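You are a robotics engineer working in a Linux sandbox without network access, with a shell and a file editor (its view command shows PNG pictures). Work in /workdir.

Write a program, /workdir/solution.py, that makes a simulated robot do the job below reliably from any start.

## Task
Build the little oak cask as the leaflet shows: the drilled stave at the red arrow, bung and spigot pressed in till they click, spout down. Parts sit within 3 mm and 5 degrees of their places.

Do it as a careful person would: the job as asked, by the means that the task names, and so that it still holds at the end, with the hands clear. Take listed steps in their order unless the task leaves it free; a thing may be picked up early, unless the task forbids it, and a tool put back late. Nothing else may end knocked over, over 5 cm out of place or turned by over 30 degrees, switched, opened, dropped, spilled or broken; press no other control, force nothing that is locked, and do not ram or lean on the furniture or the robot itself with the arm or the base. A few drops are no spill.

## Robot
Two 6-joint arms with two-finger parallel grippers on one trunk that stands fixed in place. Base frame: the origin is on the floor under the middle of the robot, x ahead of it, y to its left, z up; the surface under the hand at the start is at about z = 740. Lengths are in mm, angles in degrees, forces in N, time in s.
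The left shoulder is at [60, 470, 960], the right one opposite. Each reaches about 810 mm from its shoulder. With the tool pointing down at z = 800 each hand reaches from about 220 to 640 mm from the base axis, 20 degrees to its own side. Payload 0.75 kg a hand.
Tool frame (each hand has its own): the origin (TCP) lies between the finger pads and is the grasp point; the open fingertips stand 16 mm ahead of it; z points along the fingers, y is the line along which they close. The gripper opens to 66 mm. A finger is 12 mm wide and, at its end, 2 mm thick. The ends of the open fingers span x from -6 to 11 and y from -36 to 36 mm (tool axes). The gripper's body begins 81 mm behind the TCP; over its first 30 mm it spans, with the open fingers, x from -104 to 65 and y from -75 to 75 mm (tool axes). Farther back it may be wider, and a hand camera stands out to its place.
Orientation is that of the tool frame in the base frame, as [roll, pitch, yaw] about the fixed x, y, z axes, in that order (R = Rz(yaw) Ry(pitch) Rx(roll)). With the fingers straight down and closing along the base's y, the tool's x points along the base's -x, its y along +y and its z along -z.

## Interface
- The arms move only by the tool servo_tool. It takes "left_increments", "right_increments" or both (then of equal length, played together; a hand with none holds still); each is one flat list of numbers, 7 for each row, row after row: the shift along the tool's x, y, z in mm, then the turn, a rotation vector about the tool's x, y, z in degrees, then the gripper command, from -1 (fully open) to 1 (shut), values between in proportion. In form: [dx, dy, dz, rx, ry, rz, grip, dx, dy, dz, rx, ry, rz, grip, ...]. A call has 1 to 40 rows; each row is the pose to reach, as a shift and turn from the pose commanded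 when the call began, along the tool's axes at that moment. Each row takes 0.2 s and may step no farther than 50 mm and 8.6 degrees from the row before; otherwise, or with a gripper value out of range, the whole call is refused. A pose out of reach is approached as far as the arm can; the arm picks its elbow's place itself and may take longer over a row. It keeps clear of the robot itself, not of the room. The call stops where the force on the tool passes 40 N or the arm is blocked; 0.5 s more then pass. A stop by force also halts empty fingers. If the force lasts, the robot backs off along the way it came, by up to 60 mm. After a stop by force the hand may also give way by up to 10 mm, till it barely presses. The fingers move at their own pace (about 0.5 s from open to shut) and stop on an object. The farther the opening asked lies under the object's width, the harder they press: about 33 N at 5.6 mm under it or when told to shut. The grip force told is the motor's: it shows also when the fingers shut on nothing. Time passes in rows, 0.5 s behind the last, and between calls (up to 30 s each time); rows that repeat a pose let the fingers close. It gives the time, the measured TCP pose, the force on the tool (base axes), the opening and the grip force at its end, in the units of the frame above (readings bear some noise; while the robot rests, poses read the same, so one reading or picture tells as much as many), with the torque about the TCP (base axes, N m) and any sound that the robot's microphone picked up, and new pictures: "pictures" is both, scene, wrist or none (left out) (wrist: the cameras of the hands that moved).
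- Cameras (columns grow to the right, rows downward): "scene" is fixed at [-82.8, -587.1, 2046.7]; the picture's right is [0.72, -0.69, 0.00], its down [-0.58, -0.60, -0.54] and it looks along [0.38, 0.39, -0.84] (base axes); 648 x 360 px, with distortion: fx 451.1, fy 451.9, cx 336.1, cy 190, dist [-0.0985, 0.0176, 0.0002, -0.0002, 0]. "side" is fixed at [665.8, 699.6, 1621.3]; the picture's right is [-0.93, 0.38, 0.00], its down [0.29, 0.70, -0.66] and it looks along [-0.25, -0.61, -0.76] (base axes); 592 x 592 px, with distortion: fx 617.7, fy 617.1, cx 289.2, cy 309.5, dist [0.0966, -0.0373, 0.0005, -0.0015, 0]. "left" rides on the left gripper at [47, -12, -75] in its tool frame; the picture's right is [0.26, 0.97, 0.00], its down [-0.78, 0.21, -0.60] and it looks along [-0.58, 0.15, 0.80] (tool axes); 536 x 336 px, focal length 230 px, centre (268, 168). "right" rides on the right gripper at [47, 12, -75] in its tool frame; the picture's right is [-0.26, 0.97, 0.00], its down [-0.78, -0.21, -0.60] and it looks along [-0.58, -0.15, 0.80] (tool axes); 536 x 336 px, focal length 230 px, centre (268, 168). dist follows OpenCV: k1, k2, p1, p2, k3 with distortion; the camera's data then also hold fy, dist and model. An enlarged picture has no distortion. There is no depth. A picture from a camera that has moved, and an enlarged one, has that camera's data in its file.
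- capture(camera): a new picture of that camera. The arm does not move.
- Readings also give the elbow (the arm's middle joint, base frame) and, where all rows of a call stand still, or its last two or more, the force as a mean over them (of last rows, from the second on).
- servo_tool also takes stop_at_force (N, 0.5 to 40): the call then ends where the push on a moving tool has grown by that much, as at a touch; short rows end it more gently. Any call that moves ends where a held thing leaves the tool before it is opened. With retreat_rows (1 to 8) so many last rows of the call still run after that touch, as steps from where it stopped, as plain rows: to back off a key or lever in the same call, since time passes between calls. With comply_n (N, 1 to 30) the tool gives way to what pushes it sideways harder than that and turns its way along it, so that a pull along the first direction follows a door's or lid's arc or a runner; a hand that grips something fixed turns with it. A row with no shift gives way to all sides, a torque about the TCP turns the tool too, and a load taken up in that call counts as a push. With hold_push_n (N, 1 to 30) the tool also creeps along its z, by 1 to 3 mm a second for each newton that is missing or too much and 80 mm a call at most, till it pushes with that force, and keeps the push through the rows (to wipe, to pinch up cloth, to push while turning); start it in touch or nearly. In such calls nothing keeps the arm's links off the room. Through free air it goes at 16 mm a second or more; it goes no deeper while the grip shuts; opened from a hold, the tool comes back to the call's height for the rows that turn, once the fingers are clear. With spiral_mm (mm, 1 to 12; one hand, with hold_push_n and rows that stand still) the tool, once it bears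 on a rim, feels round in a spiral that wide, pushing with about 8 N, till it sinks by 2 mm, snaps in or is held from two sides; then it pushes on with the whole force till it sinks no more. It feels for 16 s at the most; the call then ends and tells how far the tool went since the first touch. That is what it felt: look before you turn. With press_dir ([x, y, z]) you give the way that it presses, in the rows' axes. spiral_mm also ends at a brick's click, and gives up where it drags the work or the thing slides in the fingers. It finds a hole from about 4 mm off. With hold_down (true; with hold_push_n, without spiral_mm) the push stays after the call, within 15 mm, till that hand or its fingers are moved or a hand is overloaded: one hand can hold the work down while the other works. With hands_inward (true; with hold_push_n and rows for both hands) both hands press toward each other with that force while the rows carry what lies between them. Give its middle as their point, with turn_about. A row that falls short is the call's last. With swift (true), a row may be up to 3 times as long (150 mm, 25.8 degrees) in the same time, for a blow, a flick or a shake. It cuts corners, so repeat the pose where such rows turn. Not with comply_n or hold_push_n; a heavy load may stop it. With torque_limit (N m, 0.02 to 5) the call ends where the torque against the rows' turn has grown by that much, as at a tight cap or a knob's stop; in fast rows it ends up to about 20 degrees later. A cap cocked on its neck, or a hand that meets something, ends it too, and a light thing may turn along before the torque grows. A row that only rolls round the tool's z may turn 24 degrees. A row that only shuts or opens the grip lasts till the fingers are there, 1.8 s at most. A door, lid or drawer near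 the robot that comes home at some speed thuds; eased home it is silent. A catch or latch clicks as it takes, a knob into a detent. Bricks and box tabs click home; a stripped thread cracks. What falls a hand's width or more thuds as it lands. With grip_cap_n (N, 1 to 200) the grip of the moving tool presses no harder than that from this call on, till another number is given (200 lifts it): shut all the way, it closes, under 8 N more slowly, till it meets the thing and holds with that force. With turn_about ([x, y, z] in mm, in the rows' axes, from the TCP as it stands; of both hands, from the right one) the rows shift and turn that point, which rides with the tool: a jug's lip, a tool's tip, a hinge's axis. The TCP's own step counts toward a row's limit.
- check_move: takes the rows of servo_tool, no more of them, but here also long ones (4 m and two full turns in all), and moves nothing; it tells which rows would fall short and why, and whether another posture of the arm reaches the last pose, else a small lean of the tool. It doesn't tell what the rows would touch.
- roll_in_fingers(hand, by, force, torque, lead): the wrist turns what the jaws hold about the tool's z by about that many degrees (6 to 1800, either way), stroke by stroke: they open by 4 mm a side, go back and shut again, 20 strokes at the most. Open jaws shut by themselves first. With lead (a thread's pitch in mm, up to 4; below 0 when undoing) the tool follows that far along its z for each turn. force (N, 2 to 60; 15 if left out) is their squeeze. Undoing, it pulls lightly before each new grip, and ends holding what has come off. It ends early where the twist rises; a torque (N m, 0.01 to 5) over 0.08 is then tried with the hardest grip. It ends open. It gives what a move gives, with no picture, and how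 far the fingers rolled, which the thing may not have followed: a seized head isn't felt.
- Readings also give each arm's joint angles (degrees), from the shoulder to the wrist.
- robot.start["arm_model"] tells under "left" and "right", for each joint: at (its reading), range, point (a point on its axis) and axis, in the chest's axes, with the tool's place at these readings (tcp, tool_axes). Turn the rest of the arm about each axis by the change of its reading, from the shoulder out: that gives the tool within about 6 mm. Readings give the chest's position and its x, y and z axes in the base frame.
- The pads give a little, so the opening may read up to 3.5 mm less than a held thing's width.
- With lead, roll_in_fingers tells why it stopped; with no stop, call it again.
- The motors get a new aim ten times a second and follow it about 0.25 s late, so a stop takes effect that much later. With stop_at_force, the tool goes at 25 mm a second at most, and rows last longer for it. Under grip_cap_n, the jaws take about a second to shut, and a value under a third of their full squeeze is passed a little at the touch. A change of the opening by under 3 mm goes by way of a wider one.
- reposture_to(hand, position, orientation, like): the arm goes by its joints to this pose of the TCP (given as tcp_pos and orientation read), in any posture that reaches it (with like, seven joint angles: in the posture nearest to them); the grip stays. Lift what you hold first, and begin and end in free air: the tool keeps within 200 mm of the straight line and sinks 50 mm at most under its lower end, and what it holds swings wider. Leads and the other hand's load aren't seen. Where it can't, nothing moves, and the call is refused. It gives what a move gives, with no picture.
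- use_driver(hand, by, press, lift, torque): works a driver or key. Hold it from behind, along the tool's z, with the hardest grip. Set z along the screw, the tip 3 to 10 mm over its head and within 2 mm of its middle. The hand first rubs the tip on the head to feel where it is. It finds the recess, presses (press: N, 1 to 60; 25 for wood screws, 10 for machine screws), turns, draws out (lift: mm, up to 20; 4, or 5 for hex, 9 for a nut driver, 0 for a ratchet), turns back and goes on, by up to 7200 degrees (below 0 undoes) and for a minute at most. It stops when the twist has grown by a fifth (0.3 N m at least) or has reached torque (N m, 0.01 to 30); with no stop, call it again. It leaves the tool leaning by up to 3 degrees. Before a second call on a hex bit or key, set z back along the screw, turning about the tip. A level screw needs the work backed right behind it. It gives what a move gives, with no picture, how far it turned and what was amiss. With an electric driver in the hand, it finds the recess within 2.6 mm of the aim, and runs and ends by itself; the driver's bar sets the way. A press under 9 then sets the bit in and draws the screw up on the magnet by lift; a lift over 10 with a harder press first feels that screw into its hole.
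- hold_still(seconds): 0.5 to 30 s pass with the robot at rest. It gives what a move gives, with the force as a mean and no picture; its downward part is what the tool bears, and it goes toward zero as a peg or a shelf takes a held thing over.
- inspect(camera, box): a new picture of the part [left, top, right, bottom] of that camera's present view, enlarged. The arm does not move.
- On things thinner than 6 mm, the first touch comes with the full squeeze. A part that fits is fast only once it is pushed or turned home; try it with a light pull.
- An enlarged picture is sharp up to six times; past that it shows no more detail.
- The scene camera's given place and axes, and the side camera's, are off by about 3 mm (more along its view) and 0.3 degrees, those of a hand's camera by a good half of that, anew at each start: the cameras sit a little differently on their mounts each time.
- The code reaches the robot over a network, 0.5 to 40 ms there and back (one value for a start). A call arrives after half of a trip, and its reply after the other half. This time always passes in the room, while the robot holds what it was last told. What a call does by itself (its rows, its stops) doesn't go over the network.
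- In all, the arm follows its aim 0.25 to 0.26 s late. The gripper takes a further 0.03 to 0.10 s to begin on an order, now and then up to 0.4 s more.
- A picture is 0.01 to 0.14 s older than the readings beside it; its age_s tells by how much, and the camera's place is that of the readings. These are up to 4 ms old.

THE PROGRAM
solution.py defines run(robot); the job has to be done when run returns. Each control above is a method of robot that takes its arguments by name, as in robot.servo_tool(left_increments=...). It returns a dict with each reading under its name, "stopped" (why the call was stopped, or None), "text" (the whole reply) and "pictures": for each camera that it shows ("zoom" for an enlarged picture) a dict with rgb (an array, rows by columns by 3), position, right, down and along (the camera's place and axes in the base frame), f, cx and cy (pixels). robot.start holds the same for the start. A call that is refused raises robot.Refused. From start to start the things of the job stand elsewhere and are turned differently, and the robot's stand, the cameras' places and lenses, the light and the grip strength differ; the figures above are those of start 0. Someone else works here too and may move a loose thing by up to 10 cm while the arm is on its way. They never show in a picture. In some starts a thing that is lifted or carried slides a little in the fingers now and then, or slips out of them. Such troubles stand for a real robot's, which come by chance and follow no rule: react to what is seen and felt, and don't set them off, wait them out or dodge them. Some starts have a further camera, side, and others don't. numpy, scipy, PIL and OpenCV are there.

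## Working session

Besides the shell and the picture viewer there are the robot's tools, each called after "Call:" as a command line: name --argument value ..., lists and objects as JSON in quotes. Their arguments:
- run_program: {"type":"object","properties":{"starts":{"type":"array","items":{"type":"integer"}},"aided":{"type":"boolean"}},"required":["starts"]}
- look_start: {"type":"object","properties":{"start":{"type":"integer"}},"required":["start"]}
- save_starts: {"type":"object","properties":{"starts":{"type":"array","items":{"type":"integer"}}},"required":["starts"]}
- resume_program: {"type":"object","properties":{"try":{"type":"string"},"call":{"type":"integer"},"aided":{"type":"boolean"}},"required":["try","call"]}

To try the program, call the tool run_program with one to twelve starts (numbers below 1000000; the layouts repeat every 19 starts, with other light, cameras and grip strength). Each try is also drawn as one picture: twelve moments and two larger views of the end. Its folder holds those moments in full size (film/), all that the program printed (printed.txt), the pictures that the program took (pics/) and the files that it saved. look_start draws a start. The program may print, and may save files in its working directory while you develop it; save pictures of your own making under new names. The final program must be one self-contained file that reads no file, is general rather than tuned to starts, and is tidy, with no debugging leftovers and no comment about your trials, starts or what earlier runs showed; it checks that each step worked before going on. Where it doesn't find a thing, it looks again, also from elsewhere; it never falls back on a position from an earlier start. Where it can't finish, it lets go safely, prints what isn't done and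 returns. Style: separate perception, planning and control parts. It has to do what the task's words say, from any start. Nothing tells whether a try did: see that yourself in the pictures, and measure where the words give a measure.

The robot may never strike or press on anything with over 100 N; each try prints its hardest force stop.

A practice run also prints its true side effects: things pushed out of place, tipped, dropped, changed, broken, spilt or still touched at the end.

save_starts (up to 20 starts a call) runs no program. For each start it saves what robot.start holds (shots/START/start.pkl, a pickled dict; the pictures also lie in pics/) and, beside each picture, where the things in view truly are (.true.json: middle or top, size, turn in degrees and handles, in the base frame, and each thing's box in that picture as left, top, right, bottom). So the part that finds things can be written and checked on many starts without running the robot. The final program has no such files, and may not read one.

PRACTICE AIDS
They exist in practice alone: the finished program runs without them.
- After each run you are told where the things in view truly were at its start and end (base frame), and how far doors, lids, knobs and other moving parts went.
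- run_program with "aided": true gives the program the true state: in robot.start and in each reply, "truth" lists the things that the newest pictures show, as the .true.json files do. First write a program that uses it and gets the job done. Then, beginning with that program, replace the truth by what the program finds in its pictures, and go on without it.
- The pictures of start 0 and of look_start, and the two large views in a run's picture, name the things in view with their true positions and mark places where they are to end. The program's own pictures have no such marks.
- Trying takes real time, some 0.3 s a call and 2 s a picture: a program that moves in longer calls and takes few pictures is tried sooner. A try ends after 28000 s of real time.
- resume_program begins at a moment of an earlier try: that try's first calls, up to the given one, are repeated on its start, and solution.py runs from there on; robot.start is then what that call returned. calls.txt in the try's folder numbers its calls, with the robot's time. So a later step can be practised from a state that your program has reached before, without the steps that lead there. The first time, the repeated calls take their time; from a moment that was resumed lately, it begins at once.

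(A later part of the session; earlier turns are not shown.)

```bash
cd /workdir; cat src/d_vision.py src/f_find.py
```

```text
# ======================================================================================
# Perception: laying the edges of known shapes onto the edges in pictures.
# ======================================================================================

EDGE_BY_CHANCE, EDGE_TOLERANCE = 0.25, 0.8


class View:
    """A picture without distortion, and the pose of its camera (x right, y down, z ahead)."""

    def __init__(self, picture, at=None, occluders=()):
        self.rgb, self.focal = picture["rgb"], picture["f"]
        self.middle = np.array([picture["cx"], picture["cy"]]) - 0.5
        self.size = np.array(self.rgb.shape[1::-1])
        self.pose, self.occluders = at, list(occluders)
        if "dist" in picture:
            lens, ideal = (np.array([[self.focal, 0, self.middle[0]], [0, fy, self.middle[1]], [0, 0, 1]])
                           for fy in (picture["fy"], self.focal))
            self.rgb = cv2.undistort(self.rgb, lens, np.asarray(picture["dist"]), None, ideal)
        self._ridges = {}

    @cached_property
    def tensor(self):
        smooth = cv2.GaussianBlur(np.log(self.rgb.astype(np.float32) + 25), (0, 0), 0.9)
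        gx, gy = cv2.Scharr(smooth, -1, 1, 0) / 32, cv2.Scharr(smooth, -1, 0, 1) / 32
        return np.stack([dot(gx, gx), dot(gx, gy), dot(gy, gy)], -1)

    def seen_from(self, origin):
        """The same view, with its poses given in another frame."""
        other, back = copy.copy(self), inv(origin)
        other.pose, other._ridges = back @ self.pose, {}
        other.occluders = [body.moved(back) for body in self.occluders]
        return other

    @property
    def eye(self):
        return self.pose[:3, 3]

    def project(self, points):
        local = apply(inv(self.pose), points)
        return local[..., :2] / np.maximum(local[..., 2:], 1) * self.focal + self.middle

    def rays(self, pixels):
        flat = (np.asarray(pixels, float) - self.middle) / self.focal
        return unit(np.concatenate([flat, np.ones_like(flat[..., :1])], -1)) @ self.pose[:3, :3].T

    def shows(self, points, bodies=()):
        pixels = self.project(points)
        seen = (((pixels > 3) & (pixels < self.size - 4)).all(-1)
                & ((points - self.eye) @ self.pose[:3, 2] > 20))
        seen[seen] = ~(hidden_by(bodies, self.eye, points[seen])
                       | hidden_by(self.occluders, self.eye, points[seen], 1.0))
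        return seen

    @cached_property
    def middle_shade(self):
        """The green level that lies halfway between charred and bare oak."""
        return 0.45 * np.percentile(self.rgb[::4, ::4, 1], 92) + 1

    def lightness(self, pixels):
        """From -1 for dark to 1 for light."""
        u, v = np.round(pixels).astype(int).T
        return np.clip(2.5 * np.log((self.rgb[v, u, 1] + 1.0) / self.middle_shade), -1, 1)

    @staticmethod
    def _edge_strength(tensor, nx, ny):
        """The squared contrast across a line with this normal, and how like an edge it is (0 to 1)."""
        across = np.maximum(tensor[..., 0] * nx * nx + tensor[..., 1] * 2 * nx * ny
                            + tensor[..., 2] * ny * ny, 0)
        along = tensor[..., 0] + tensor[..., 2] - across
        return across, (across / (across + 6 * along + 0.03 ** 2)) ** 2

    def ridge_maps(self, blur):
        """For eight directions, how much more edge lies near each pixel than in its surroundings."""
        maps = []
        for nx, ny, _ in heading(22.5 * np.arange(8)).tolist():
            across, strength = self._edge_strength(self.tensor, nx, ny)
            strength *= across > cv2.blur(across, (5, 5))
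            ridge = cv2.GaussianBlur(strength, (0, 0), blur) - cv2.blur(strength, (int(8 * blur + 7) | 1,) * 2)
            maps.append(np.pad(ridge[1:-1, 1:-1], 1))
        return np.array(maps)

    def ridges(self, blur):
        if blur not in self._ridges:
            self._ridges[blur] = self.ridge_maps(blur).astype(np.float16)
        return self._ridges[blur]

    def edges_near(self, pixels, normals, reach):
        """The offsets and strengths of the edges that cross each pixel's normal."""
        offsets = np.arange(-reach, reach + 0.01, 0.75)
        grid = (pixels[:, None] + normals[:, None] * offsets[:, None]).astype(np.float32)
        tensor = cv2.remap(self.tensor, grid[..., 0], grid[..., 1], cv2.INTER_CUBIC)
        across, strength = self._edge_strength(tensor, normals[:, :1], normals[:, 1:])
        contrast = np.sqrt(across)
        before, at, after = contrast[:, :-2], contrast[:, 1:-1], contrast[:, 2:]
        fine = 0.5 * (before - after) / np.minimum(before - 2 * at + after, -1e-9)
        strength = np.clip(strength[:, 1:-1], 0, 1) * ((at > before) & (at >= after))
        best = np.argsort(-strength, 1)[:, :int(reach / 2) + 1]
        return (np.take_along_axis(offsets[1:-1] + 0.75 * np.clip(fine, -0.5, 0.5), best, 1),
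                np.take_along_axis(strength, best, 1))


class Outline:
    """The edge points of a body that a view should show, weighted by how sparse they are there."""

    def __init__(self, view, body, others):
        shape, self.view = body.shape, view
        chosen = shape.facing(apply(inv(body.pose), view.eye))
        chosen = chosen[view.shows(apply(body.pose, shape.points[chosen]), [body, *others])]
        self.points, self.tangents, self.centre = shape.points[chosen], shape.tangents[chosen], shape.centre
        pixels, normals, _ = self.linearise(body.pose)
        self.directions = np.round(np.arctan2(normals[:, 1], normals[:, 0]) / np.pi * 8).astype(int) % 8
        self.weights = 1 / cKDTree(pixels).query_ball_point(pixels, 2.5, return_length=True)

    def linearise(self, at):
        """The points' pixels, their edges' normals, and how a twist moves them along those."""
        view, points = self.view, apply(at, self.points)
        pixels = view.project(points)
        along = unit(view.project(points + 0.1 * self.tangents @ at[:3, :3].T) - pixels)
        normals = along[:, ::-1] * [-1, 1]
        depth = np.maximum((points - view.eye) @ view.pose[:3, 2:3], 1)
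        slopes = (np.c_[normals * view.focal, -dot(normals, pixels - view.middle)] / depth
                  @ view.pose[:3, :3].T)
        return pixels, normals, np.c_[slopes, np.radians(np.cross(points - apply(at, self.centre), slopes))]

    def ridge_score(self, poses, blur, most=250):
        step = len(self.points) // most + 1
        local = apply((inv(self.view.pose) @ poses).astype(np.float32), self.points[::step])
        pixels = local[..., :2] * (self.view.focal / np.maximum(local[..., 2:], 1)) + (self.view.middle + 0.5)
        pixels = np.clip(pixels, 0, self.view.size - 1).astype(np.int32)
        found = self.view.ridges(blur)[self.directions[::step], pixels[..., 1], pixels[..., 0]]
        return found.astype(np.float32) @ self.weights[::step] * step


@dataclass
class Fit:
    """A pose found for a body. score grows with the edges met; share is the part met of those in sight."""
    pose: np.ndarray
    spread: np.ndarray
    score: float = 0.0
    share: float = 0.0
    in_sight: float = 0.0
    lead: float = 0.0


def outlines_of(views, body, others):
    return [o for o in (Outline(view, body, others) for view in views) if len(o.points)]


def refine(views, body, spread, others, reaches=(7, 3.5)):
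    """Draw a body onto the nearest edges in the views; spread is the doubt in its pose."""
    return draw_in(outlines_of(views, body, others), body, body.pose, spread, reaches)


def draw_in(outlines, body, start, spread, reaches=(7, 3.5)):
    if not outlines:
        return Fit(start, spread)
    shape, at, stiffness, tolerance = body.shape, start, np.linalg.inv(spread), EDGE_TOLERANCE
    for reach in reaches:
        rows = []
        for outline in outlines:
            pixels, normals, slopes = outline.linearise(at)
            rows.append((slopes, *outline.view.edges_near(pixels, normals, reach), outline.weights))
        slopes, offsets, strengths, weights = map(np.concatenate, zip(*rows))
        so_far, twist = shape.twist(body.pose, at), np.zeros(6)
        for width in np.geomspace(max(reach / 2.5, tolerance), tolerance, 7):
            match = strengths * np.exp(-0.5 * ((offsets - (slopes @ twist)[:, None]) / width) ** 2)
            match *= (weights / (match.sum(1) + 0.15) / (2 * width ** 2))[:, None]
            information = (slopes.T * match.sum(1)) @ slopes + stiffness
            twist = np.linalg.solve(information, slopes.T @ dot(match, offsets) - stiffness @ so_far)
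        at = shape.nudged(at, twist)
    met = (strengths * np.exp(-0.5 * ((offsets - (slopes @ twist)[:, None]) / (1.25 * tolerance)) ** 2)).max(1)
    surprise = (so_far + twist) @ stiffness @ (so_far + twist) / 2
    return Fit(at, np.linalg.inv(information), weights @ (met - EDGE_BY_CHANCE) - surprise / 2,
               weights @ met / weights.sum(), weights.sum())


def locate(views, body, spread, others=(), tries=4, samples=2000, enough=(np.inf, 1)):
    """The best pose of a body within its doubt; lead tells how far it beats any other pose.

    No other pose is sought if the nearest edges give a score and a share that are enough.
    """
    shape, outlines = body.shape, outlines_of(views, body, others)
    nearest = draw_in(outlines, body, body.pose, spread)
    if not outlines or (nearest.score > enough[0] and nearest.share > enough[1]):
        return replace(nearest, lead=nearest.score)
    slopes = np.vstack([outline.linearise(body.pose)[2] for outline in outlines])
    slopes = np.linalg.qr(slopes, mode="r") / np.sqrt(len(slopes))
    root = np.linalg.cholesky(spread)
    _, pixel_doubts, axes = np.linalg.svd(slopes @ root)
    root = root @ axes[:len(pixel_doubts)].T
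    fits = [nearest]
    if pixel_doubts[0] > 0.8:
        random = np.random.default_rng(0)
        count = int(min(samples, 60 * np.prod(1 + pixel_doubts)))
        draws, step = np.zeros((1, len(pixel_doubts))), 1.3 * np.ones(len(pixel_doubts))
        for fineness in (1, 0.4, 0.15):
            draws = np.vstack([draws, draws[random.integers(len(draws), size=count)]
                               + step * random.normal(size=(count, len(step)))])
            blur = min((1, 2, 4), key=lambda b: abs(b - fineness * (0.5 + pixel_doubts[0] / 4)))
            poses = shape.nudged(body.pose, draws @ root.T)
            scores = (sum(outline.ridge_score(poses, blur) for outline in outlines) * (1 + blur)
                      - dot(draws, draws) / 4)
            draws = draws[distinct(draws * pixel_doubts, scores, 1.5, 16)]
            step, count = np.minimum(0.6, 1.2 * blur / pixel_doubts), count // 2 + 50
        fits += [draw_in(outlines, body, start, spread) for start in shape.nudged(body.pose, draws[:tries] @ root.T)]
    best = max(fits, key=lambda fit: fit.score)
    lead = best.score - max([0, *[fit.score for fit in fits if norm(slopes @ shape.twist(best.pose, fit.pose)) > 2]])
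    if norm(slopes @ shape.twist(body.pose, best.pose)) > 8:
        outlines = outlines_of(views, Body(body.name, shape, best.pose), others)
    return replace(draw_in(outlines, body, best.pose, spread, (3.5,)), lead=lead)


def distinct(places, scores, apart, most):
    """The indices of the best-scored places, leaving out any that lie near a better one."""
    chosen, left = [], np.argsort(-scores)
    while len(left) and len(chosen) < most:
        chosen.append(left[0])
        left = left[norm(places[left] - places[left[0]]) > apart]
    return chosen


# ======================================================================================
# Perception: finding parts whose place is not known, from several views.
# ======================================================================================

WORK_SPACE = np.array([[TABLE_EDGE - 4, -560, TABLE_LEVEL + 3], [330, 640, 220]])
STRAIGHT_EDGE = Shape(marks=[(np.array([-40 * Z, 40 * Z]), np.array([X, -X]))],
                      blocks=[box(-1, 1, -1, 1, -40, 40)], spacing=7)
LENGTHWISE = (np.abs(STAVE.tangents[:, 2]) > 0.9) & ~STAVE.rounded
STAVE_WAIST = np.flatnonzero(LENGTHWISE & (np.abs(STAVE.points[:, 2] - 75) < 55))[::7]
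STAVE_EDGES = np.r_[np.flatnonzero(LENGTHWISE)[::6], np.flatnonzero(np.abs(STAVE.tangents[:, 2]) < 0.9)[::3]]
STAVE_FLIPS = pose([-0.5, 0, 75]) @ turn(180 * np.array([0 * X, X, Y, Z])) @ pose([0.5, 0, -75])
LOOK_ALIKES = {STAVE: STAVE_FLIPS, TAP_STAVE: STAVE_FLIPS, SPIGOT: turn(np.outer(np.arange(0, 360, 90), X))}
STAVE_STRAY = np.array([1.3, 1.3, 1, 1.3, 1.3, 6])
HOOP_COLOURS = {"iron hoop": (-1.7, 0.35), "steel hoop": (-0.42, 0.17), "brass hoop": (-0.5, 1.4)}


def in_work_space(points):
    return ((points > WORK_SPACE[0]) & (points < WORK_SPACE[1])).all(-1)


def floor_heights(spots):
    """The height of the kit's topmost surface at each of these spots."""
    heights = np.full(len(spots), TABLE_LEVEL)
    for solid in KIT.solids:
        top = solid.corners[:, 2].max()
        heights[(solid.distance(np.c_[spots, np.full(len(spots), top - 1)]) < 0) & (heights < top)] = top
    return heights


def slides(reach):
    return pose(np.outer(np.arange(-reach, reach + 1, 2.5), Z))


def landmarks(shape, poses):
    """Numbers that lie close together for like poses."""
    return apply(poses, shape.centre + shape.radius * np.array([0.2 * X, 0.6 * Z, -0.6 * Z])).reshape(-1, 9)


def line_coordinates(middles, directions):
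    """Numbers that lie close together for pieces of the same line."""
    squares = directions[:, :, None] * directions[:, None, :]
    return np.c_[middles - 0.85 * directions * dot(middles - middles.mean(0), directions)[:, None],
                 45 * squares.reshape(-1, 9)]


def shade_score(views, body, others):
    """How well the light and the dark patches of a body are borne out."""
    points, normals, shades = np.split(body.shape.patches, [3, 6], 1)
    points, normals, score = apply(body.pose, points), normals @ body.pose[:3, :3].T, 0.0
    for view in views:
        seen = (dot(unit(view.eye - points), normals) > 0.25) & view.shows(points, others)
        score += view.lightness(view.project(points[seen])) @ shades[seen, 0]
    return score


def hoop_metal(views, body, others):
    """Which hoop has the lightness and the warmth of this one's wall."""
    outward = circle(1, 0, 36)
    points = apply(body.pose, body.shape.centre + outward * (body.shape.corners[:, 0].max() - 1))
    colours = [np.zeros((1, 2))]
    for view in views:
        steep = np.abs(dot(unit(view.eye - points), outward @ body.pose[:3, :3].T))
        u, v = np.round(view.project(points[(steep > 0.35) & view.shows(points, others)])).astype(int).T
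        red, green, blue = (view.rgb[v, u] + 8.0).T
        colours.append(np.log(np.c_[green / view.middle_shade, red / blue]))
    colour = np.median(np.vstack(colours), 0)
    return min(HOOP_COLOURS, key=lambda name: norm(colour - HOOP_COLOURS[name]))


def drilled_score(views, at, others):
    """How clearly a stave at this pose shows the tap hole and its ring."""
    return refine(views, Body("", TAP_HOLE_ONLY, at), doubt(0.6, 0.2), others, (3,)).score


class Search:
    """Views in the kit's frame, with the edges wiped out that the robot and known things explain."""

    def __init__(self, views, known):
        self.views, self.known = views, []
        self.maps = [self._uncovered_ridges(view) for view in views]
        for body in known:
            self.explain(body)

    @staticmethod
    def _uncovered_ridges(view):
        pixels = np.stack(np.meshgrid(*[np.arange(2, size, 4) for size in view.size]), -1)
        covered = hidden_by(view.occluders, view.eye, view.eye + 2000 * view.rays(pixels), 1.5)
        clear = cv2.resize((~covered).astype(np.uint8), tuple(view.size), interpolation=cv2.INTER_NEAREST)
        return np.clip(view.ridge_maps(1.3) * (200 * clear), -127, 127).astype(np.int8)

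    def explain(self, body):
        for view, maps in zip(self.views, self.maps):
            outline = Outline(view, body, self.known)
            pixels, normals, _ = outline.linearise(body.pose)
            reach = 0.7 * body.shape.spacing * view.focal / norm(apply(body.pose, outline.points) - view.eye)
            along = normals[:, ::-1] * [-1, 1] * reach[:, None]
            strokes = np.round(np.stack([pixels - along, pixels + along], 1)).astype(np.int32)
            for k, ridges in enumerate(maps):
                near = strokes[(outline.directions - k + 1) % 8 <= 2]
                cv2.polylines(ridges.view(np.uint8), list(near), False, 0, 4)
        self.known.append(body)

    def blurred(self):
        """The same search, more forgiving of poses that are a little off."""
        other = copy.copy(self)
        other.maps = [np.array([cv2.GaussianBlur(2 * ridges.astype(np.int16), (0, 0), 2.2) for ridges in maps])
                      for maps in self.maps]
        return other

    def sweep(self, shape, poses, chosen):
        """How much unexplained edge the chosen points of a shape meet at each pose."""
        if len(poses) > 1500:
            return np.concatenate([self.sweep(shape, part, chosen)
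                                   for part in np.array_split(poses, len(poses) // 1500 + 1)])
        points, tangents, normal1, normal2 = (rows[chosen].astype(np.float32) for rows in (
            shape.points, shape.tangents, shape.normal1, shape.normal2))
        scores = np.zeros(len(poses), np.float32)
        for view, maps in zip(self.views, self.maps):
            local = (inv(view.pose) @ poses).astype(np.float32)
            eyes = inv(local)[:, :3, 3].astype(np.float32)
            front1, front2 = (eyes @ normal.T > dot(normal, points) for normal in (normal1, normal2))
            facing = (front1 | front2) & ~(shape.rounded[chosen] & front1 & front2)
            x, y, z = (local[:, k, :3] @ points.T + local[:, k, 3:] for k in range(3))
            dx, dy, dz = (local[:, k, :3] @ tangents.T for k in range(3))
            z = np.maximum(z, 10)
            x, y = x / z, y / z
            length, direction = cv2.cartToPolar(y * dz - dy, dx - x * dz)
            u, v = (np.clip(a * view.focal + (middle + 0.5), 0, size - 1).astype(np.int32)
                    for a, middle, size in zip((x, y), view.middle.tolist(), view.size.tolist()))
            layer = (direction * (8 / np.pi) + 0.5).astype(np.int32) % 8
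            met = maps.ravel().take((layer * maps.shape[1] + v) * maps.shape[2] + u)
            scores += dot(met * facing, np.minimum(length * view.focal / z, 1))
        return scores / 200

    def best_variant(self, shape, poses, changes, chosen):
        """For each pose, the best one that these changes make of it, and its score."""
        tried = poses[:, None] @ changes
        scores = self.sweep(shape, tried.reshape(-1, 4, 4), chosen).reshape(len(poses), -1)
        return tried[np.arange(len(poses)), scores.argmax(1)], scores.max(1)

    def climb(self, shape, poses, chosen, stray, samples=40):
        """Move each pose to a better one nearby."""
        random = np.random.default_rng(0)
        for scale in (1, 0.65, 0.4):
            twists = np.vstack([np.zeros(6), scale * stray * random.normal(size=(samples, 6))])
            poses, scores = self.best_variant(shape, poses, shape.nudged(np.eye(4), twists), chosen)
        return poses, scores

    def overlap(self, shape, poses):
        """How deep the shape lies in the known things at each pose."""
        middles = [2 * body.distance(apply(poses, shape.centre)) for body in self.known if body.shape is shape]
        return -np.min([clearance(CORES.get(shape, shape), poses, self.known, 0.0), *middles], 0)

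    def fit(self, shape, start):
        fit = refine(self.views, Body("", shape, start), doubt(3, 4), self.known, (4, 3))
        fit.score += shade_score(self.views, Body("", shape, fit.pose), self.known)
        fit.score -= 8 * max(self.overlap(shape, fit.pose[None])[0] - 3, 0) ** 2
        fit.score *= in_work_space(apply(fit.pose, shape.centre))
        return fit

    def _segments(self, view, maps):
        """The rays through the ends of a view's unexplained straight edges."""
        grey = cv2.convertScaleAbs(np.log(view.rgb[..., 1:].mean(-1) + 25), alpha=105, beta=-338)
        found = cv2.createLineSegmentDetector().detect(grey)[0]
        ends = np.zeros((0, 2, 2)) if found is None else found.reshape(-1, 2, 2)
        along = ends[:, 1] - ends[:, 0]
        directions = np.round(np.arctan2(along[:, 0], -along[:, 1]) / np.pi * 8).astype(int) % 8
        spots = ends[:, None, 0] + along[:, None] * np.linspace(0.1, 0.9, 9)[:, None]
        u, v = np.clip(spots + 0.5, 0, view.size - 1).astype(int).T
        worth = maps[directions, v, u].mean(0) * (norm(along) - 10)
        return view.rays(ends[[k for k in np.argsort(-worth)[:110] if worth[k] > 0 and norm(along[k]) > 10]])

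    def lines(self, most):
        """Straight edges in space, no longer than a stave, as poses with z along them."""
        segments = [(view.eye, self._segments(view, maps)) for view, maps in zip(self.views, self.maps)]
        middles, directions = [0 * Z], [Z]
        for (eye_a, rays_a), (eye_b, rays_b) in itertools.combinations(segments, 2):
            plane_a, plane_b = (unit(np.cross(rays[:, 0], rays[:, 1])) for rays in (rays_a, rays_b))
            a, b = np.nonzero(np.abs(plane_a @ plane_b.T) < 0.98)
            depth_a = (plane_b[b] @ (eye_b - eye_a))[:, None] / dot(rays_a[a], plane_b[b, None])
            depth_b = (plane_a[a] @ (eye_a - eye_b))[:, None] / dot(rays_b[b], plane_a[a, None])
            ends = np.concatenate([eye_a + rays_a[a] * depth_a[..., None],
                                   eye_b + rays_b[b] * depth_b[..., None]], 1)
            along = unit(ends[:, 1] - ends[:, 0])
            places = dot(ends - ends[:, :1], along[:, None])
            shared = np.minimum(places[:, 2:].max(1), places[:, 1]) - np.maximum(places[:, 2:].min(1), 0)
            good = ((shared > 18) & (np.ptp(places, axis=1) < 175) & (depth_a > 0).all(1)
                    & (depth_b > 0).all(1) & in_work_space(ends.mean(1)))
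            middles.append((ends[:, 0] + along * (places.min(1) + places.max(1))[:, None] / 2)[good])
            directions.append(along[good])
        middles, directions = np.vstack(middles), np.vstack(directions)
        poses = frame(middles, directions, [0.48, 0.6, 0.64])
        scores = self.sweep(STRAIGHT_EDGE, poses, slice(None))
        return poses[distinct(line_coordinates(middles, directions), scores, 5, most)]

    def stave_candidates(self, most):
        """Staves laid along the straight edges, and staves that stand in the racks."""
        lines = self.lines(25 * most + 150)
        rolls = turn(np.outer(np.arange(0, 360, 12), Z))
        rolled = [self.best_variant(STAVE, lines, np.vstack([rolls @ pose([-x, y, -75]),
                                                            rolls @ pose([-x, -y, -75])]), STAVE_WAIST)
                  for x, y in ((STAVE_INSIDE, 14.2), (3.5, 17.6))]
        poses, scores = map(np.concatenate, zip(*rolled))
        poses = poses[distinct(landmarks(STAVE, poses), scores, 10, 14 * most + 60)]
        poses = self.climb(STAVE, poses, STAVE_WAIST, STAVE_STRAY)[0]
        poses = self.best_variant(STAVE, poses, np.vstack([slides(55), slides(55) @ STAVE_FLIPS[1]]), STAVE_EDGES)[0]
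        leans = np.array([pose(0.4 * abs(sideways) * Z) @ turn([sideways, lean, 0]) @ turn(way * Z)
                          for way in (0, 180) for lean in range(-9, 10) for sideways in np.arange(-9, 10, 1.5)])
        racked = self.best_variant(STAVE, pose(RACK_SLOTS), leans, STAVE_EDGES)[0]
        return np.vstack([poses[in_work_space(apply(poses, STAVE.centre))], racked])

    def fit_stave(self, start):
        """Fit a stave either end first and either face up."""
        poses = start @ STAVE_FLIPS
        for _ in range(2):
            poses = self.climb(STAVE, poses, STAVE_EDGES, STAVE_STRAY, 60)[0]
            poses, scores = self.best_variant(STAVE, poses, slides(20), STAVE_EDGES)
        fits = [self.fit(STAVE, at) for at in poses[scores >= scores.max() - 0.25 * abs(scores.max())]]
        return max(fits, key=lambda fit: fit.score)

    def staves(self, wanted, hints=()):
        """Up to so many staves, the clearest first; each that is found helps to find the next."""
        found = []
        for least in (65, 48, 48):
            pool, misses, before = np.array([*self.stave_candidates(wanted - len(found)), *hints]), 0, len(found)
            while len(found) < wanted and misses < 6:
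                pool = pool[self.overlap(STAVE, pool) < 7]
                if not len(pool):
                    break
                best = pool[self.sweep(STAVE, pool, STAVE_EDGES).argmax()]
                pool = pool[norm(landmarks(STAVE, pool) - landmarks(STAVE, best)) > 20]
                fit = self.fit_stave(best)
                if fit.score > least:
                    found.append(fit)
                    self.explain(Body("stave", STAVE, fit.pose))
                else:
                    misses += 1
            if len(found) == wanted or (len(found) == before and least < 50):
                break
        return found

    def resting(self, shape, attitudes, zone, most=6):
        """Likely poses of a part that rests within a zone of the kit, turned in one of these ways."""
        spots = np.stack(np.meshgrid(*[np.arange(low, high, 4.0) for low, high in zone.T]), -1).reshape(-1, 2)
        spots = np.c_[spots, floor_heights(spots)]
        attitudes, sole = attitudes @ pose(-shape.centre), CORES[shape] if shape is SPIGOT else shape
        attitudes = pose(np.outer(-apply(attitudes, sole.corners)[..., 2].min(1), Z)) @ attitudes
        points = np.flatnonzero(~shape.rounded | (shape.radius > 30))
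        coarse, few = self.blurred(), points[::len(points) // (120 if shape is SPIGOT else 50) + 1]
        poses, scores = map(np.concatenate, zip(*[
            coarse.best_variant(shape, pose(part), attitudes, few)
            for part in np.array_split(spots, len(spots) * len(attitudes) // 20000 + 1)]))
        poses = poses[distinct(apply(poses, shape.centre), scores, 8, 8 * most)]
        stray = np.r_[2, 2, 3, np.full(3, np.clip(300 / shape.radius, 4, 12))]
        poses = coarse.climb(shape, poses, few, stray)[0]
        poses, scores = self.climb(shape, poses, np.arange(0, len(shape.points), len(shape.points) // 150 + 1), stray / 2)
        return poses[distinct(apply(poses, shape.centre), scores, shape.radius / 2, most)]
```

```bash
cd /workdir; cat dev/rec.py dev/mk.sh dev/lib.py dev/ck.py dev/show.py dev/crop.py; ls runs/023_start24 | head -30; ls runs/023_start24 | wc -l; du -sh runs; df -h . | tail -1
```

```text
# ---- development only: logging, recording and checkpoints
import os,pickle,time,glob,json,traceback,resource,builtins
CFG=json.load(open('/workdir/dev/cfg.json'))
np.set_printoptions(precision=2,suppress=True,linewidth=200)
_S=dict(n=0,calls=0,clock=0,depth=0);_LOG=open('log.txt','a');_MOV=open('moves.txt','a')
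def log(*a): builtins.print(f"{_S['calls']:4d} {_S['clock']:6.1f} {time.process_time():5.0f} "+' '*_S['depth'],*a,file=_LOG,flush=True)
def print(*a): log('PRINT',*a)
_SEEN=Counter();_RT=Counter();_RN=Counter()
class Proxy:
    def __init__(s,r,start): s.r,s.start,s.Refused=r,start,r.Refused
    def __getattr__(s,k):
        def f(**kw):
            _S['calls']+=1;t0=time.time();o=getattr(s.r,k)(**kw);_RT[k]+=time.time()-t0;_RN[k]+=1;_S['clock']=o.get('clock',_S['clock'])
            if o.get('stopped'):log('STOPPED',k,o['stopped'])
            if 1:
                for l in o['text'].split('\n'):
                    if l.strip() and (k not in('capture','inspect') or 'heard' in l) and not l.startswith(('clock','left_','right_','chest')):
                        key=''.join(c for c in l if c.isalpha())[:60];_SEEN[key]+=1
                        if _SEEN[key]<3 or any(x in l for x in('sound','heard','click','thud')):log('TEXT',l[:260])
            return o
        return f
def _short(a):
    if isinstance(a,Body):return f"{a.name}@{apply(inv(_J.world.kit.pose),a.centre).round()}"
    if isinstance(a,Grip):return f"G({a.hand},w{a.width:.0f},o{a.opening:.0f},c{a.cost:.1f},f{a.family},p{apply(a.pose,PAD).round()},y{a.pose[:3,1].round(2)},z{a.pose[:3,2].round(2)})"
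    if isinstance(a,Placing):return f"P(c{a.cost:.1f},s{a.short},o{a.opening:.0f})"
    if isinstance(a,Touch):return f'T({a.hand},p{a.point.round()},s{a.shift.round()},z{a.pose[:3,2].round(2)})'
    if isinstance(a,Seat):return f"S({azimuth(a.goal[:3,3]):.0f})"
    if isinstance(a,(str,int,float)):return str(a)
    return '.'
def trace(cls,*names):
    for name in names:
        def wrap(f,name=name):
            def g(self,*a,**k):
                log(name,*map(_short,a));_S['depth']+=1
                try:return f(self,*a,**k)
                finally:_S['depth']-=1
            return g
        if hasattr(cls,name):setattr(cls,name,wrap(getattr(cls,name)))
trace(Hands,'take','pass_on','press','shove','lay_down');trace(Mover,'_get_clear');trace(Eyes,'examine','review','find_in_hand');trace(Scout,'take_stock','find_tap_stave');trace(Job,'recover','check_on','dislodge');trace(Insertion,'hover','ease_home','press_home')
_ii=Insertion.__init__
def _init(self,*a):log('insertion',*map(_short,a[1:]),_short(_J.hands.grip_on(a[1])));_ii(self,*a)
Insertion.__init__=_init
_pic=Driver.picture
def _picture(self,camera,around=None):
    _flush();v=_pic(self,camera,around);_S['n']+=1;_S['view']=(self.world,camera,v,_S['n'],[]);return v
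Driver.picture=_picture
def _flush():
    if _S.get('view'):
        w,name,v,n,notes=_S.pop('view')
        log(f'v{n} {name} f{v.focal:.0f}',*notes)
        if CFG.get('save',1):
            d=dict(name=name,rgb=cv2.imencode('.jpg',v.rgb,[1,96])[1],f=v.focal,c=v.middle+.5,pose=_S.pop('vpose',v.pose),occ=[(b.name,'palm' if b.shape is PALM else 'limb' if b.shape is LIMB else [k for k in FINGERS if FINGERS[k] is b.shape][0],b.pose) for b in v.occluders],things=_S.pop('things',None) or [(t.name,t.pose,t.holder) for t in w.things],tag='')
            pickle.dump(d,open(f'v{n:03d}.pkl','wb'))
_loc=locate
def locate(*a,**k):
    _S['fit']=_loc(*a,**k);return _S['fit']
_meas=World._measure
def _measure(self,name,view,body,*a):
    before=inv(self.camera(name))@body.pose;r=_meas(self,name,view,body,*a);f=_S['fit']
    if _S.get('view'):
        d=body.shape.twist(before,inv(self.camera(name))@body.pose) if r else np.zeros(6)
        _S['view'][4].append(f"| {body.name[:5]} {'' if r else 'NO '}{f.score:.0f}/{f.share:.2f}/{f.lead:.0f}"+(f" d{norm(d[:3]):.1f},{norm(d[3:]):.1f}" if r else ''))
        _S['things']=[(t.name,t.pose,t.holder) for t in self.things]
    return r
World._measure=_measure
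def _report(tag,thing,seat):
    _flush();rel=inv(seat.at(0))@thing.pose
    log(tag,np.array(seat.miss(thing.pose)),'tip',apply(rel,seat.tip)-seat.tip,'rot',rotvec(rel)[:2],'sd',round(_J.world.doubt_between(thing,seat.tip,seat.host),2))
_wa=Eyes.watch
def _watch(self,thing,seat,*a):
    _report('pre',thing,seat);r=_wa(self,thing,seat,*a);_report('miss' if r else 'miss UNSEEN',thing,seat);return r
Eyes.watch=_watch
_fis=Eyes._fit_in_seat
def _fit(self,seat,views):
    _flush();f=_fis(self,seat,views);log('miss fit',seat.name,len(views),'views',f'{f.score:.0f}/{f.share:.2f}/{f.in_sight:.0f}',np.array(seat.miss(self.world.kit.pose@f.pose)),'home' if seat.is_home(self.world.kit.pose@f.pose) else 'NOT HOME');return f
Eyes._fit_in_seat=_fit
_le=Driver.lean
def _lean(self,hand,tool,point,force):
    r=_le(self,hand,tool,point,force);log('lean',hand,force.round(1),'F',self.reply[hand+'_force'],'off',(self.world.tool(hand)-tool)[:3,3],'ok' if r else 'CUT');return r
Driver.lean=_lean
_pl=Driver._play
def _play(self,hand,aims,*o):
    _flush();r=_pl(self,hand,aims,*o);R=self.reply
    builtins.print(json.dumps([_S['calls'],hand,self.aim_is_known[hand],*[np.round(x,3).tolist() for x in (self.aim[hand],self.world.joints[hand],R[hand+'_force'],R[hand+'_wrist_torque'],R[hand+'_gripper_width'])]]),file=_MOV,flush=True);return r
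Driver._play=_play
_fo=Driver.follow
def _follow(self,hand,path,*a,**k):
    q0=self.world.joints[hand];r=_fo(self,hand,path,*a,**k);path=np.atleast_2d(path)
    builtins.print(json.dumps([_S['calls'],hand,np.round(q0,3).tolist(),np.round(path,3).tolist(),np.round(self.world.joints[hand],3).tolist(),np.round(self.world.joints[OTHER[hand]],3).tolist()]),file=_PAT,flush=True)
    if not r or np.abs(self.world.joints[hand]-path[-1]).max()>3:log('SHORT',hand,self.world.joints[hand]-path[-1],self.reply['text'].replace('\n',' ; ')[:420])
    return r
Driver.follow=_follow;_PAT=open('paths.txt','a')
def cheat(eyes):
    w=eyes.world
    for n,p in pickle.load(open('/workdir/dev/cheat.pkl','rb'))[int(os.getcwd().split('start')[-1])%19]:w.add(n,KINDS[n].shape,w.kit.pose@p,doubt(2,2))
    eyes.planner.unseen_height=12;return True
if CFG.get('cheat'):Scout.survey=cheat
_gr=Driver.grip
def _grip(self,hand,opening):
    r=_gr(self,hand,opening);log('grip',hand,round(opening,1),'->',r,'F',self.reply[hand+'_force']);return r
Driver.grip=_grip
_add=World.add
def _a(self,name,*a):
    t=_add(self,name,*a);log('add',_short(t));return t
World.add=_a
_fg=World.forget
def _f(self,t):log('forget',_short(t));_fg(self,t)
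World.forget=_f
_adv=Job.advance
def _advance(self,seat):
    _flush();w,m=self.world,self.mover
    ck=dict(S={k:_S[k] for k in('n','calls','clock')},w={k:v for k,v in vars(w).items() if k not in('things','kit')},things=[{k:v for k,v in vars(t).items() if k!='shape'} for t in w.things],
        m={k:v for k,v in vars(m).items() if k not in('robot','world','planner','reply','lag')},lag={h:vars(m.lag[h]) for h in HANDS},unseen=self.planner.unseen_height,
        seats=[(w.things.index(s.thing) if s.thing in w.things else None,s.has_clicked) for s in self.seats],tcp=[m.reply[h+'_tcp_pos'] for h in HANDS])
    if not os.path.exists('start.pkl'):pickle.dump(m.robot.start,open('start.pkl','wb'))
    pickle.dump(ck,open(f"ck{_S['calls']:04d}.pkl",'wb'));log('== CK',seat.name,_short(seat),'seated',sum(t.seated for t in w.things))
    if sum(t.seated for t in w.things)>=CFG.get('stop',99) or time.time()-_T0>CFG.get('limit',1e9) or os.path.exists('STOP'):raise _Stop
    return _adv(self,seat)
Job.advance=_advance;_T0=time.time()
class _Stop(Exception):pass
def restore(J,ck):
    w=J.world;vars(w).update(ck['w']);vars(J.mover).update(ck['m']);J.planner.unseen_height=ck['unseen'];w.things=[]
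    for h in ck.get('lag',()):vars(J.mover.lag[h]).update(ck['lag'][h])
    for d in ck['things']:
        t=w.kit if d['name']=='kit' else Thing(d['name'],LEAFLET if d['name']=='leaflet' else KINDS[d['name']].shape,0);vars(t).update(d);w.things.append(t)
    for s,(k,c) in zip(J.seats,ck['seats']):s.thing,s.has_clicked=None if k is None else w.things[k],c
    w.count_as_seated(w.kit,False)
def run(robot):
    global _J
    ck=None
    if CFG.get('resume'):
        ck=pickle.load(open(CFG['resume'],'rb'));start=pickle.load(open(os.path.dirname(CFG['resume'])+'/start.pkl','rb'))
    _J=J=Job(Proxy(robot,start if ck else robot.start))
    if ck:
        restore(J,ck);_S.update(ck['S'])
        log('resumed',ck['tcp'],[robot.start.get(h+'_tcp_pos') for h in HANDS])
        if 'left_tcp_pos' in robot.start:J.mover._take(robot.start)
        if any(s.thing for s in J.stages[1]):J.stages=J.stages[1:]
    try:
        if CFG.get('exp'):exec(open(CFG['exp']).read(),globals());experiment(J)
        else:
            if ck or J.prepare():J.assemble()
            J.persist(J.withdraw)
    except _Stop:pass
    except Exception:log(traceback.format_exc());builtins.print('EXC',traceback.format_exc()[-300:])
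    _flush();log('END',resource.getrusage(0).ru_maxrss//1024,'MB',round(time.time()-_T0),'s',{k:(_RN[k],round(_RT[k])) for k in _RT},os.cpu_count(),cv2.getNumThreads(),{k:v for k,v in os.environ.items() if 'THREADS' in k});builtins.print('seated',sum(t.seated for t in J.world.things),'cpu',round(time.process_time()))
#!/bin/bash
cd /workdir; echo "${1:-{\}}" > dev/cfg.json; cat src/*.py dev/rec.py > solution.py; python -c "import ast;ast.parse(open('solution.py').read())"; cat dev/cfg.json
import os
os.environ['OPENBLAS_NUM_THREADS']='1'
import glob,pickle,time,sys,json
exec(compile(''.join(open(f).read() for f in sorted(glob.glob('/workdir/src/*.py'))),'/workdir/tmp/all.py','exec'))
open('/workdir/tmp/all.py','w').write(''.join(open(f).read() for f in sorted(glob.glob('/workdir/src/*.py'))))
np.set_printoptions(precision=2,suppress=True,linewidth=170)
exec(open('/workdir/dev/draw.py').read())
def truth(s):
    out={}
    for f in glob.glob(f'/workdir/shots/{s%19}/pics/*.true.json'):
        for t in json.load(open(f))['things']: out[t['name'],tuple(t['centre'])]=t
    return list(out.values())
def true_base(s):
    return [np.array(t['centre'][:2]+[789.5])-[-160,243,0] for t in truth(s) if t['name']=='charred stick'][0]
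# load a checkpoint offline (needs dev/lib.py)
_s=open('/workdir/dev/rec.py').read();exec(_s[_s.index('def restore'):_s.index('def run(')])
def load_ck(f):
    ck=pickle.load(open(f,'rb'));start=pickle.load(open(os.path.dirname(f)+'/start.pkl','rb'))
    class R: pass
    r=R();r.start=start;J=Job(r);restore(J,ck);return J
def moves(run): return [[np.array(x) if isinstance(x,list) else x for x in json.loads(l)] for l in open(run+'/moves.txt')]
# show.py run name v1 v2 ... : crops around a thing with its supposed outline
exec(open('/workdir/dev/lib.py').read())
run,name=sys.argv[1:3];ims=[];L=[]
for a in sys.argv[3:]:
    v=load_view(f'{run}/v{int(a):03d}.pkl');T=v.d['things']
    B=[Body(n,KIT if n=='kit' else LEAFLET if n=='leaflet' else KINDS[n].shape,p) for n,p,h in T]
    sel=[b for b,(n,p,h) in zip(B,T) if name=='all' and n not in('kit','leaflet') or n==name or (name=='held' and h)]
    g=np.clip(255*(v.rgb/255.)**0.7,0,255).astype(np.uint8);v.rgb=g
    sc=536/v.size[0]
    im=draw(v,sel,sc=sc*1.0,others=[b for b in B if b not in sel]) if os.environ.get('RAW') is None else cv2.resize(g[:,:,::-1],None,fx=sc,fy=sc)
    ims.append(im[:400]);L.append(f"{a} {v.d['name']}")
sheet(ims,3,labels=L)
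# crop.py name  run:v run:v ... : enlarged crops around a thing, raw and with outline
exec(open('/workdir/dev/lib.py').read())
name=sys.argv[1];ims=[];L=[];R=float(os.environ.get('R',45))
for a in sys.argv[2:]:
    run,k=a.split(':');v=load_view(f'runs/{run}/v{int(k):03d}.pkl');T=v.d['things']
    B=[Body(n,KIT if n=='kit' else LEAFLET if n=='leaflet' else KINDS[n].shape,p) for n,p,h in T]
    sel=[b for b,(n,p,h) in zip(B,T) if n==name or (name=='held' and h)]
    v.rgb=np.clip(255*(v.rgb/255.)**0.7,0,255).astype(np.uint8)
    px=v.project(ball(sel[0].centre,R));lo,hi=px.min(0),px.max(0);sc=300/(hi-lo).max();c=(lo+hi)/2*sc
    for im in (draw(v,sel,sc=sc,others=[b for b in B if b not in sel]),):
        im=cv2.getRectSubPix(im,(300,300),tuple(map(float,c)));ims.append(im);L.append(a[-9:]+' '+v.d['name'])
sheet(ims,5,labels=L)
calls.txt
ck0064.pkl
ck0075.pkl
ck0096.pkl
ck0100.pkl
ck0121.pkl
ck0142.pkl
ck0146.pkl
ck0158.pkl
ck0170.pkl
ck0194.pkl
ck0198.pkl
ck0210.pkl
ck0224.pkl
ck0237.pkl
ck0256.pkl
ck0260.pkl
ck0271.pkl
ck0284.pkl
ck0305.pkl
ck0308.pkl
ck0320.pkl
ck0325.pkl
ck0338.pkl
ck0351.pkl
ck0376.pkl
ck0380.pkl
ck0391.pkl
ck0404.pkl
ck0427.pkl
632
5.9G	runs
/dev/vda        252G  7.5G   74G  10% /
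```

```bash
cd /workdir; awk '$1>=862 && $1<=890' runs/023_start24/log.txt | cut -c1-200
```

```text
 863 1762.6   405  lean left [3. 0. 0.] F [-5.7, 4.6, -3.4] off [5.45 2.35 1.91] ok
 863 1762.6   405  pre [1.48 3.24 0.35] tip [-1.48  2.5   2.07] rot [ 0.03 -0.24] sd 2.24
 864 1762.6   406  v428 right f844 | kit 155/0.62/155 d0.3,0.1 | spigo 29/0.67/29 d0.3,0.5
 865 1762.6   406  v429 side f3213 | kit 105/0.49/104 d0.0,0.0 | spigo 10/0.58/10 d0.3,0.2
 865 1762.6   406  miss [1.45 3.46 0.65] tip [-1.45  2.62  2.25] rot [-0.08 -0.39] sd 0.31
 865 1762.6   406  press_home
 866 1765.4   406   TEXT heard: snap
 866 1765.4   406   lean left [7. 0. 0.] F [-13.6, 7.0, 0.9] off [4.49 2.21 2.82] ok
 867 1767.1   406   lean left [12.   0.1  0. ] F [-6.5, 0.2, -6.4] off [29.92 18.67  5.19] ok
 868 1768.6   406  lean left [1. 0. 0.] F [-4.2, 2.8, -0.4] off [0.99 0.7  0.2 ] ok
 869 1770.0   406  grip left 28.5 -> 29.3 F [-2.3, 2.8, -0.8]
 870 1772.3   406  == CK spigot S(180) seated 16
 870 1772.3   406  review .
 872 1775.3   407   v430 left f587 | kit NO -48/0.10/-47
 874 1779.1   408   v431 left f418 | kit NO -41/0.11/-38
 876 1785.8   409   v432 right f411 | kit 27/0.32/7 d0.6,0.2
 878 1791.4   409   v433 right f514 | kit NO -36/0.18/-41
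 879 1791.4   409   v434 scene f2181 | kit NO -61/0.12/-62
 880 1791.4   410   v435 side f3208 | kit NO -4/0.16/-4
 880 1791.4   411   miss fit iron hoop 1 views 8/0.40/59 [113.88   0.36   3.04] NOT HOME
 880 1791.4   412   miss fit steel hoop 1 views 6/0.38/49 [7.17 2.09 2.  ] NOT HOME
 880 1791.4   412   miss fit brass hoop 1 views 7/0.58/22 [26.6   0.08  0.66] NOT HOME
 880 1791.4   412   miss fit lid 1 views 22/0.56/74 [1.67 2.47 1.92] NOT HOME
 880 1791.4   412  == CK iron hoop S(0) seated 15
 880 1791.4   412  examine S(0)
 881 1791.4   412   v436 left f318 | kit NO -41/0.11/-41
 882 1791.4   412   v437 right f421 | kit NO -6/0.24/-6
 883 1791.4   413   v438 scene f1792 | kit NO -26/0.19/-26
 884 1791.4   413   v439 side f3216 | kit 12/0.45/12 d0.0,0.0
 884 1791.4   414   miss fit iron hoop 1 views 0/0.00/0 [-0.  0.  0.] home
 886 1804.0   414   v440 left f402 | kit NO -13/0.22/-12
 888 1808.0   415   v441 right f489 | kit 60/0.35/62 d2.6,0.3
 888 1808.0   416   miss fit iron hoop 2 views -8/0.12/61 [-0.36  1.72  1.32] home
 888 1808.0   416  PRINT Setback: the iron hoop isn't where it was.
 888 1808.0   416  recover iron hoop@[-1.  0. 30.]
 888 1808.0   416   forget iron hoop@[-1.  0. 30.]
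 888 1808.0   416   take_stock . . 5 .
```

```bash
cd /workdir; ls runs/023_start24 | grep -v -E "^(ck|v[0-9])"; for s in 24 53 47 27 37 29; do echo == $s; grep -A4 -B3 "heard: snap" runs/023_start$s/log.txt | tail -8 | cut -c1-150; done; timeout 100 python -u dev/show.py runs/023_start24 all 428 429 430 431 432 435
```

```text
calls.txt
film
film.png
log.txt
moves.txt
paths.txt
pics
printed.txt
solution.py
start.pkl
== 24
 865 1762.6   406  v429 side f3213 | kit 105/0.49/104 d0.0,0.0 | spigo 10/0.58/10 d0.3,0.2
 865 1762.6   406  miss [1.45 3.46 0.65] tip [-1.45  2.62  2.25] rot [-0.08 -0.39] sd 0.31
 865 1762.6   406  press_home
 866 1765.4   406   TEXT heard: snap
 866 1765.4   406   lean left [7. 0. 0.] F [-13.6, 7.0, 0.9] off [4.49 2.21 2.82] ok
 867 1767.1   406   lean left [12.   0.1  0. ] F [-6.5, 0.2, -6.4] off [29.92 18.67  5.19] ok
 868 1768.6   406  lean left [1. 0. 0.] F [-4.2, 2.8, -0.4] off [0.99 0.7  0.2 ] ok
 869 1770.0   406  grip left 28.5 -> 29.3 F [-2.3, 2.8, -0.8]
== 53
 945 1896.0   440  v476 side f3064 | kit 69/0.46/68 d0.0,0.0 | spigo 18/0.58/18 d0.7,0.9
 945 1896.0   440  miss [1.99 2.48 0.38] tip [-1.99  2.16  1.22] rot [-0.13 -0.34] sd 0.38
 945 1896.0   440  press_home
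 946 1898.6   440   TEXT heard: snap
 946 1898.6   440   lean left [7. 0. 0.] F [-12.4, 6.0, -0.6] off [3.22 2.86 1.64] ok
 947 1900.4   440   lean left [12.  0.  0.] F [-8.0, 2.4, -4.1] off [29.9  25.72  3.69] ok
 948 1902.0   440  lean left [1. 0. 0.] F [-1.0, -2.0, 0.1] off [ 0.08 -0.11  0.31] ok
 949 1903.3   440  grip left 28.4 -> 28.5 F [-0.5, 0.8, -1.7]
== 47
 946 2002.7   518  v469 right f230 | kit 161/0.62/161 d1.3,0.2 | spigo 21/0.59/21 d0.3,0.3
 946 2002.7   518  miss [0.5  2.81 0.67] tip [-0.5  -2.58  1.09] rot [ 0.52 -0.32] sd 0.45
 946 2002.7   518  press_home
 947 2005.1   518   TEXT heard: snap
 947 2005.1   518   lean right [7. 0. 0.] F [-11.0, -5.7, 1.3] off [ 6.13 -2.74  3.25] ok
 948 2006.8   518   lean right [12.   0.1  0. ] F [-8.1, -3.7, -4.3] off [ 26.68 -15.44   5.  ] ok
 949 2008.4   518  lean right [1. 0. 0.] F [-2.4, 0.5, -0.9] off [0.16 0.09 0.17] ok
 950 2009.8   518  grip right 28.5 -> 28.3 F [-0.8, 0.7, -1.3]
== 27
1004 2061.2   453  v486 side f4873 | kit 73/0.38/74 d0.0,0.0 | spigo 16/0.55/16 d1.0,0.2
1004 2061.2   453  miss [0.64 3.31 0.6 ] tip [-0.64  2.51  2.17] rot [-0.06 -0.53] sd 0.35
1004 2061.2   453  press_home
1005 2064.0   453   TEXT heard: snap
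1005 2064.0   453   lean left [7. 0. 0.] F [-15.2, 8.1, 2.8] off [4.91 1.98 2.9 ] ok
1006 2065.7   453   lean left [12.  0.  0.] F [-8.7, 1.0, -1.9] off [28.11 14.95  4.9 ] ok
1007 2067.4   453  lean left [1. 0. 0.] F [-5.1, 3.7, -0.9] off [-0.2   0.09  0.19] ok
1008 2068.8   453  grip left 28.5 -> 29.0 F [-3.5, 4.2, 0.0]
== 37
 995 2211.0   789  v493 scene f2106 | kit 108/0.49/108 d0.0,0.0 | spigo 16/0.60/16 d0.3,0.2
 995 2211.0   789  miss [-0.3   2.87  1.06] tip [0.3  2.13 1.92] rot [-0.64 -0.77] sd 0.36
 995 2211.0   789  press_home
 996 2213.6   789   TEXT heard: snap
 996 2213.6   789   lean left [7. 0. 0.] F [-13.1, 7.2, 0.7] off [5.36 1.24 2.85] ok
 997 2215.5   789   lean left [12.  0.  0.] F [-4.7, -9.5, -3.7] off [34.19 19.39  4.46] ok
 998 2217.3   789  lean left [1. 0. 0.] F [-2.8, -2.1, -0.6] off [0.3  0.12 0.37] ok
 999 2218.6   789  grip left 28.8 -> 28.6 F [-0.6, -1.9, -0.6]
== 29
 819 1650.1   505  v421 side f3423 | kit 81/0.58/81 d0.0,0.0 | spigo 19/0.69/19 d1.6,0.1
 819 1650.1   506  miss [0.11 2.5  0.39] tip [-0.11  1.96  1.55] rot [-0.06 -0.26] sd 0.31
 819 1650.1   506  press_home
 820 1652.9   506   TEXT heard: snap
 820 1652.9   506   lean left [7. 0. 0.] F [-13.5, 7.3, 1.5] off [5.65 1.38 2.66] ok
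 821 1654.8   506   lean left [12.   0.1  0. ] F [-10.3, 2.8, -2.1] off [31.92 15.18  5.  ] ok
 822 1656.7   506  lean left [1. 0. 0.] F [-5.1, 4.0, -0.5] off [ 0.1  -0.3   0.39] ok
 823 1658.1   506  grip left 28.7 -> 28.8 F [-1.5, 2.8, -0.9]
```

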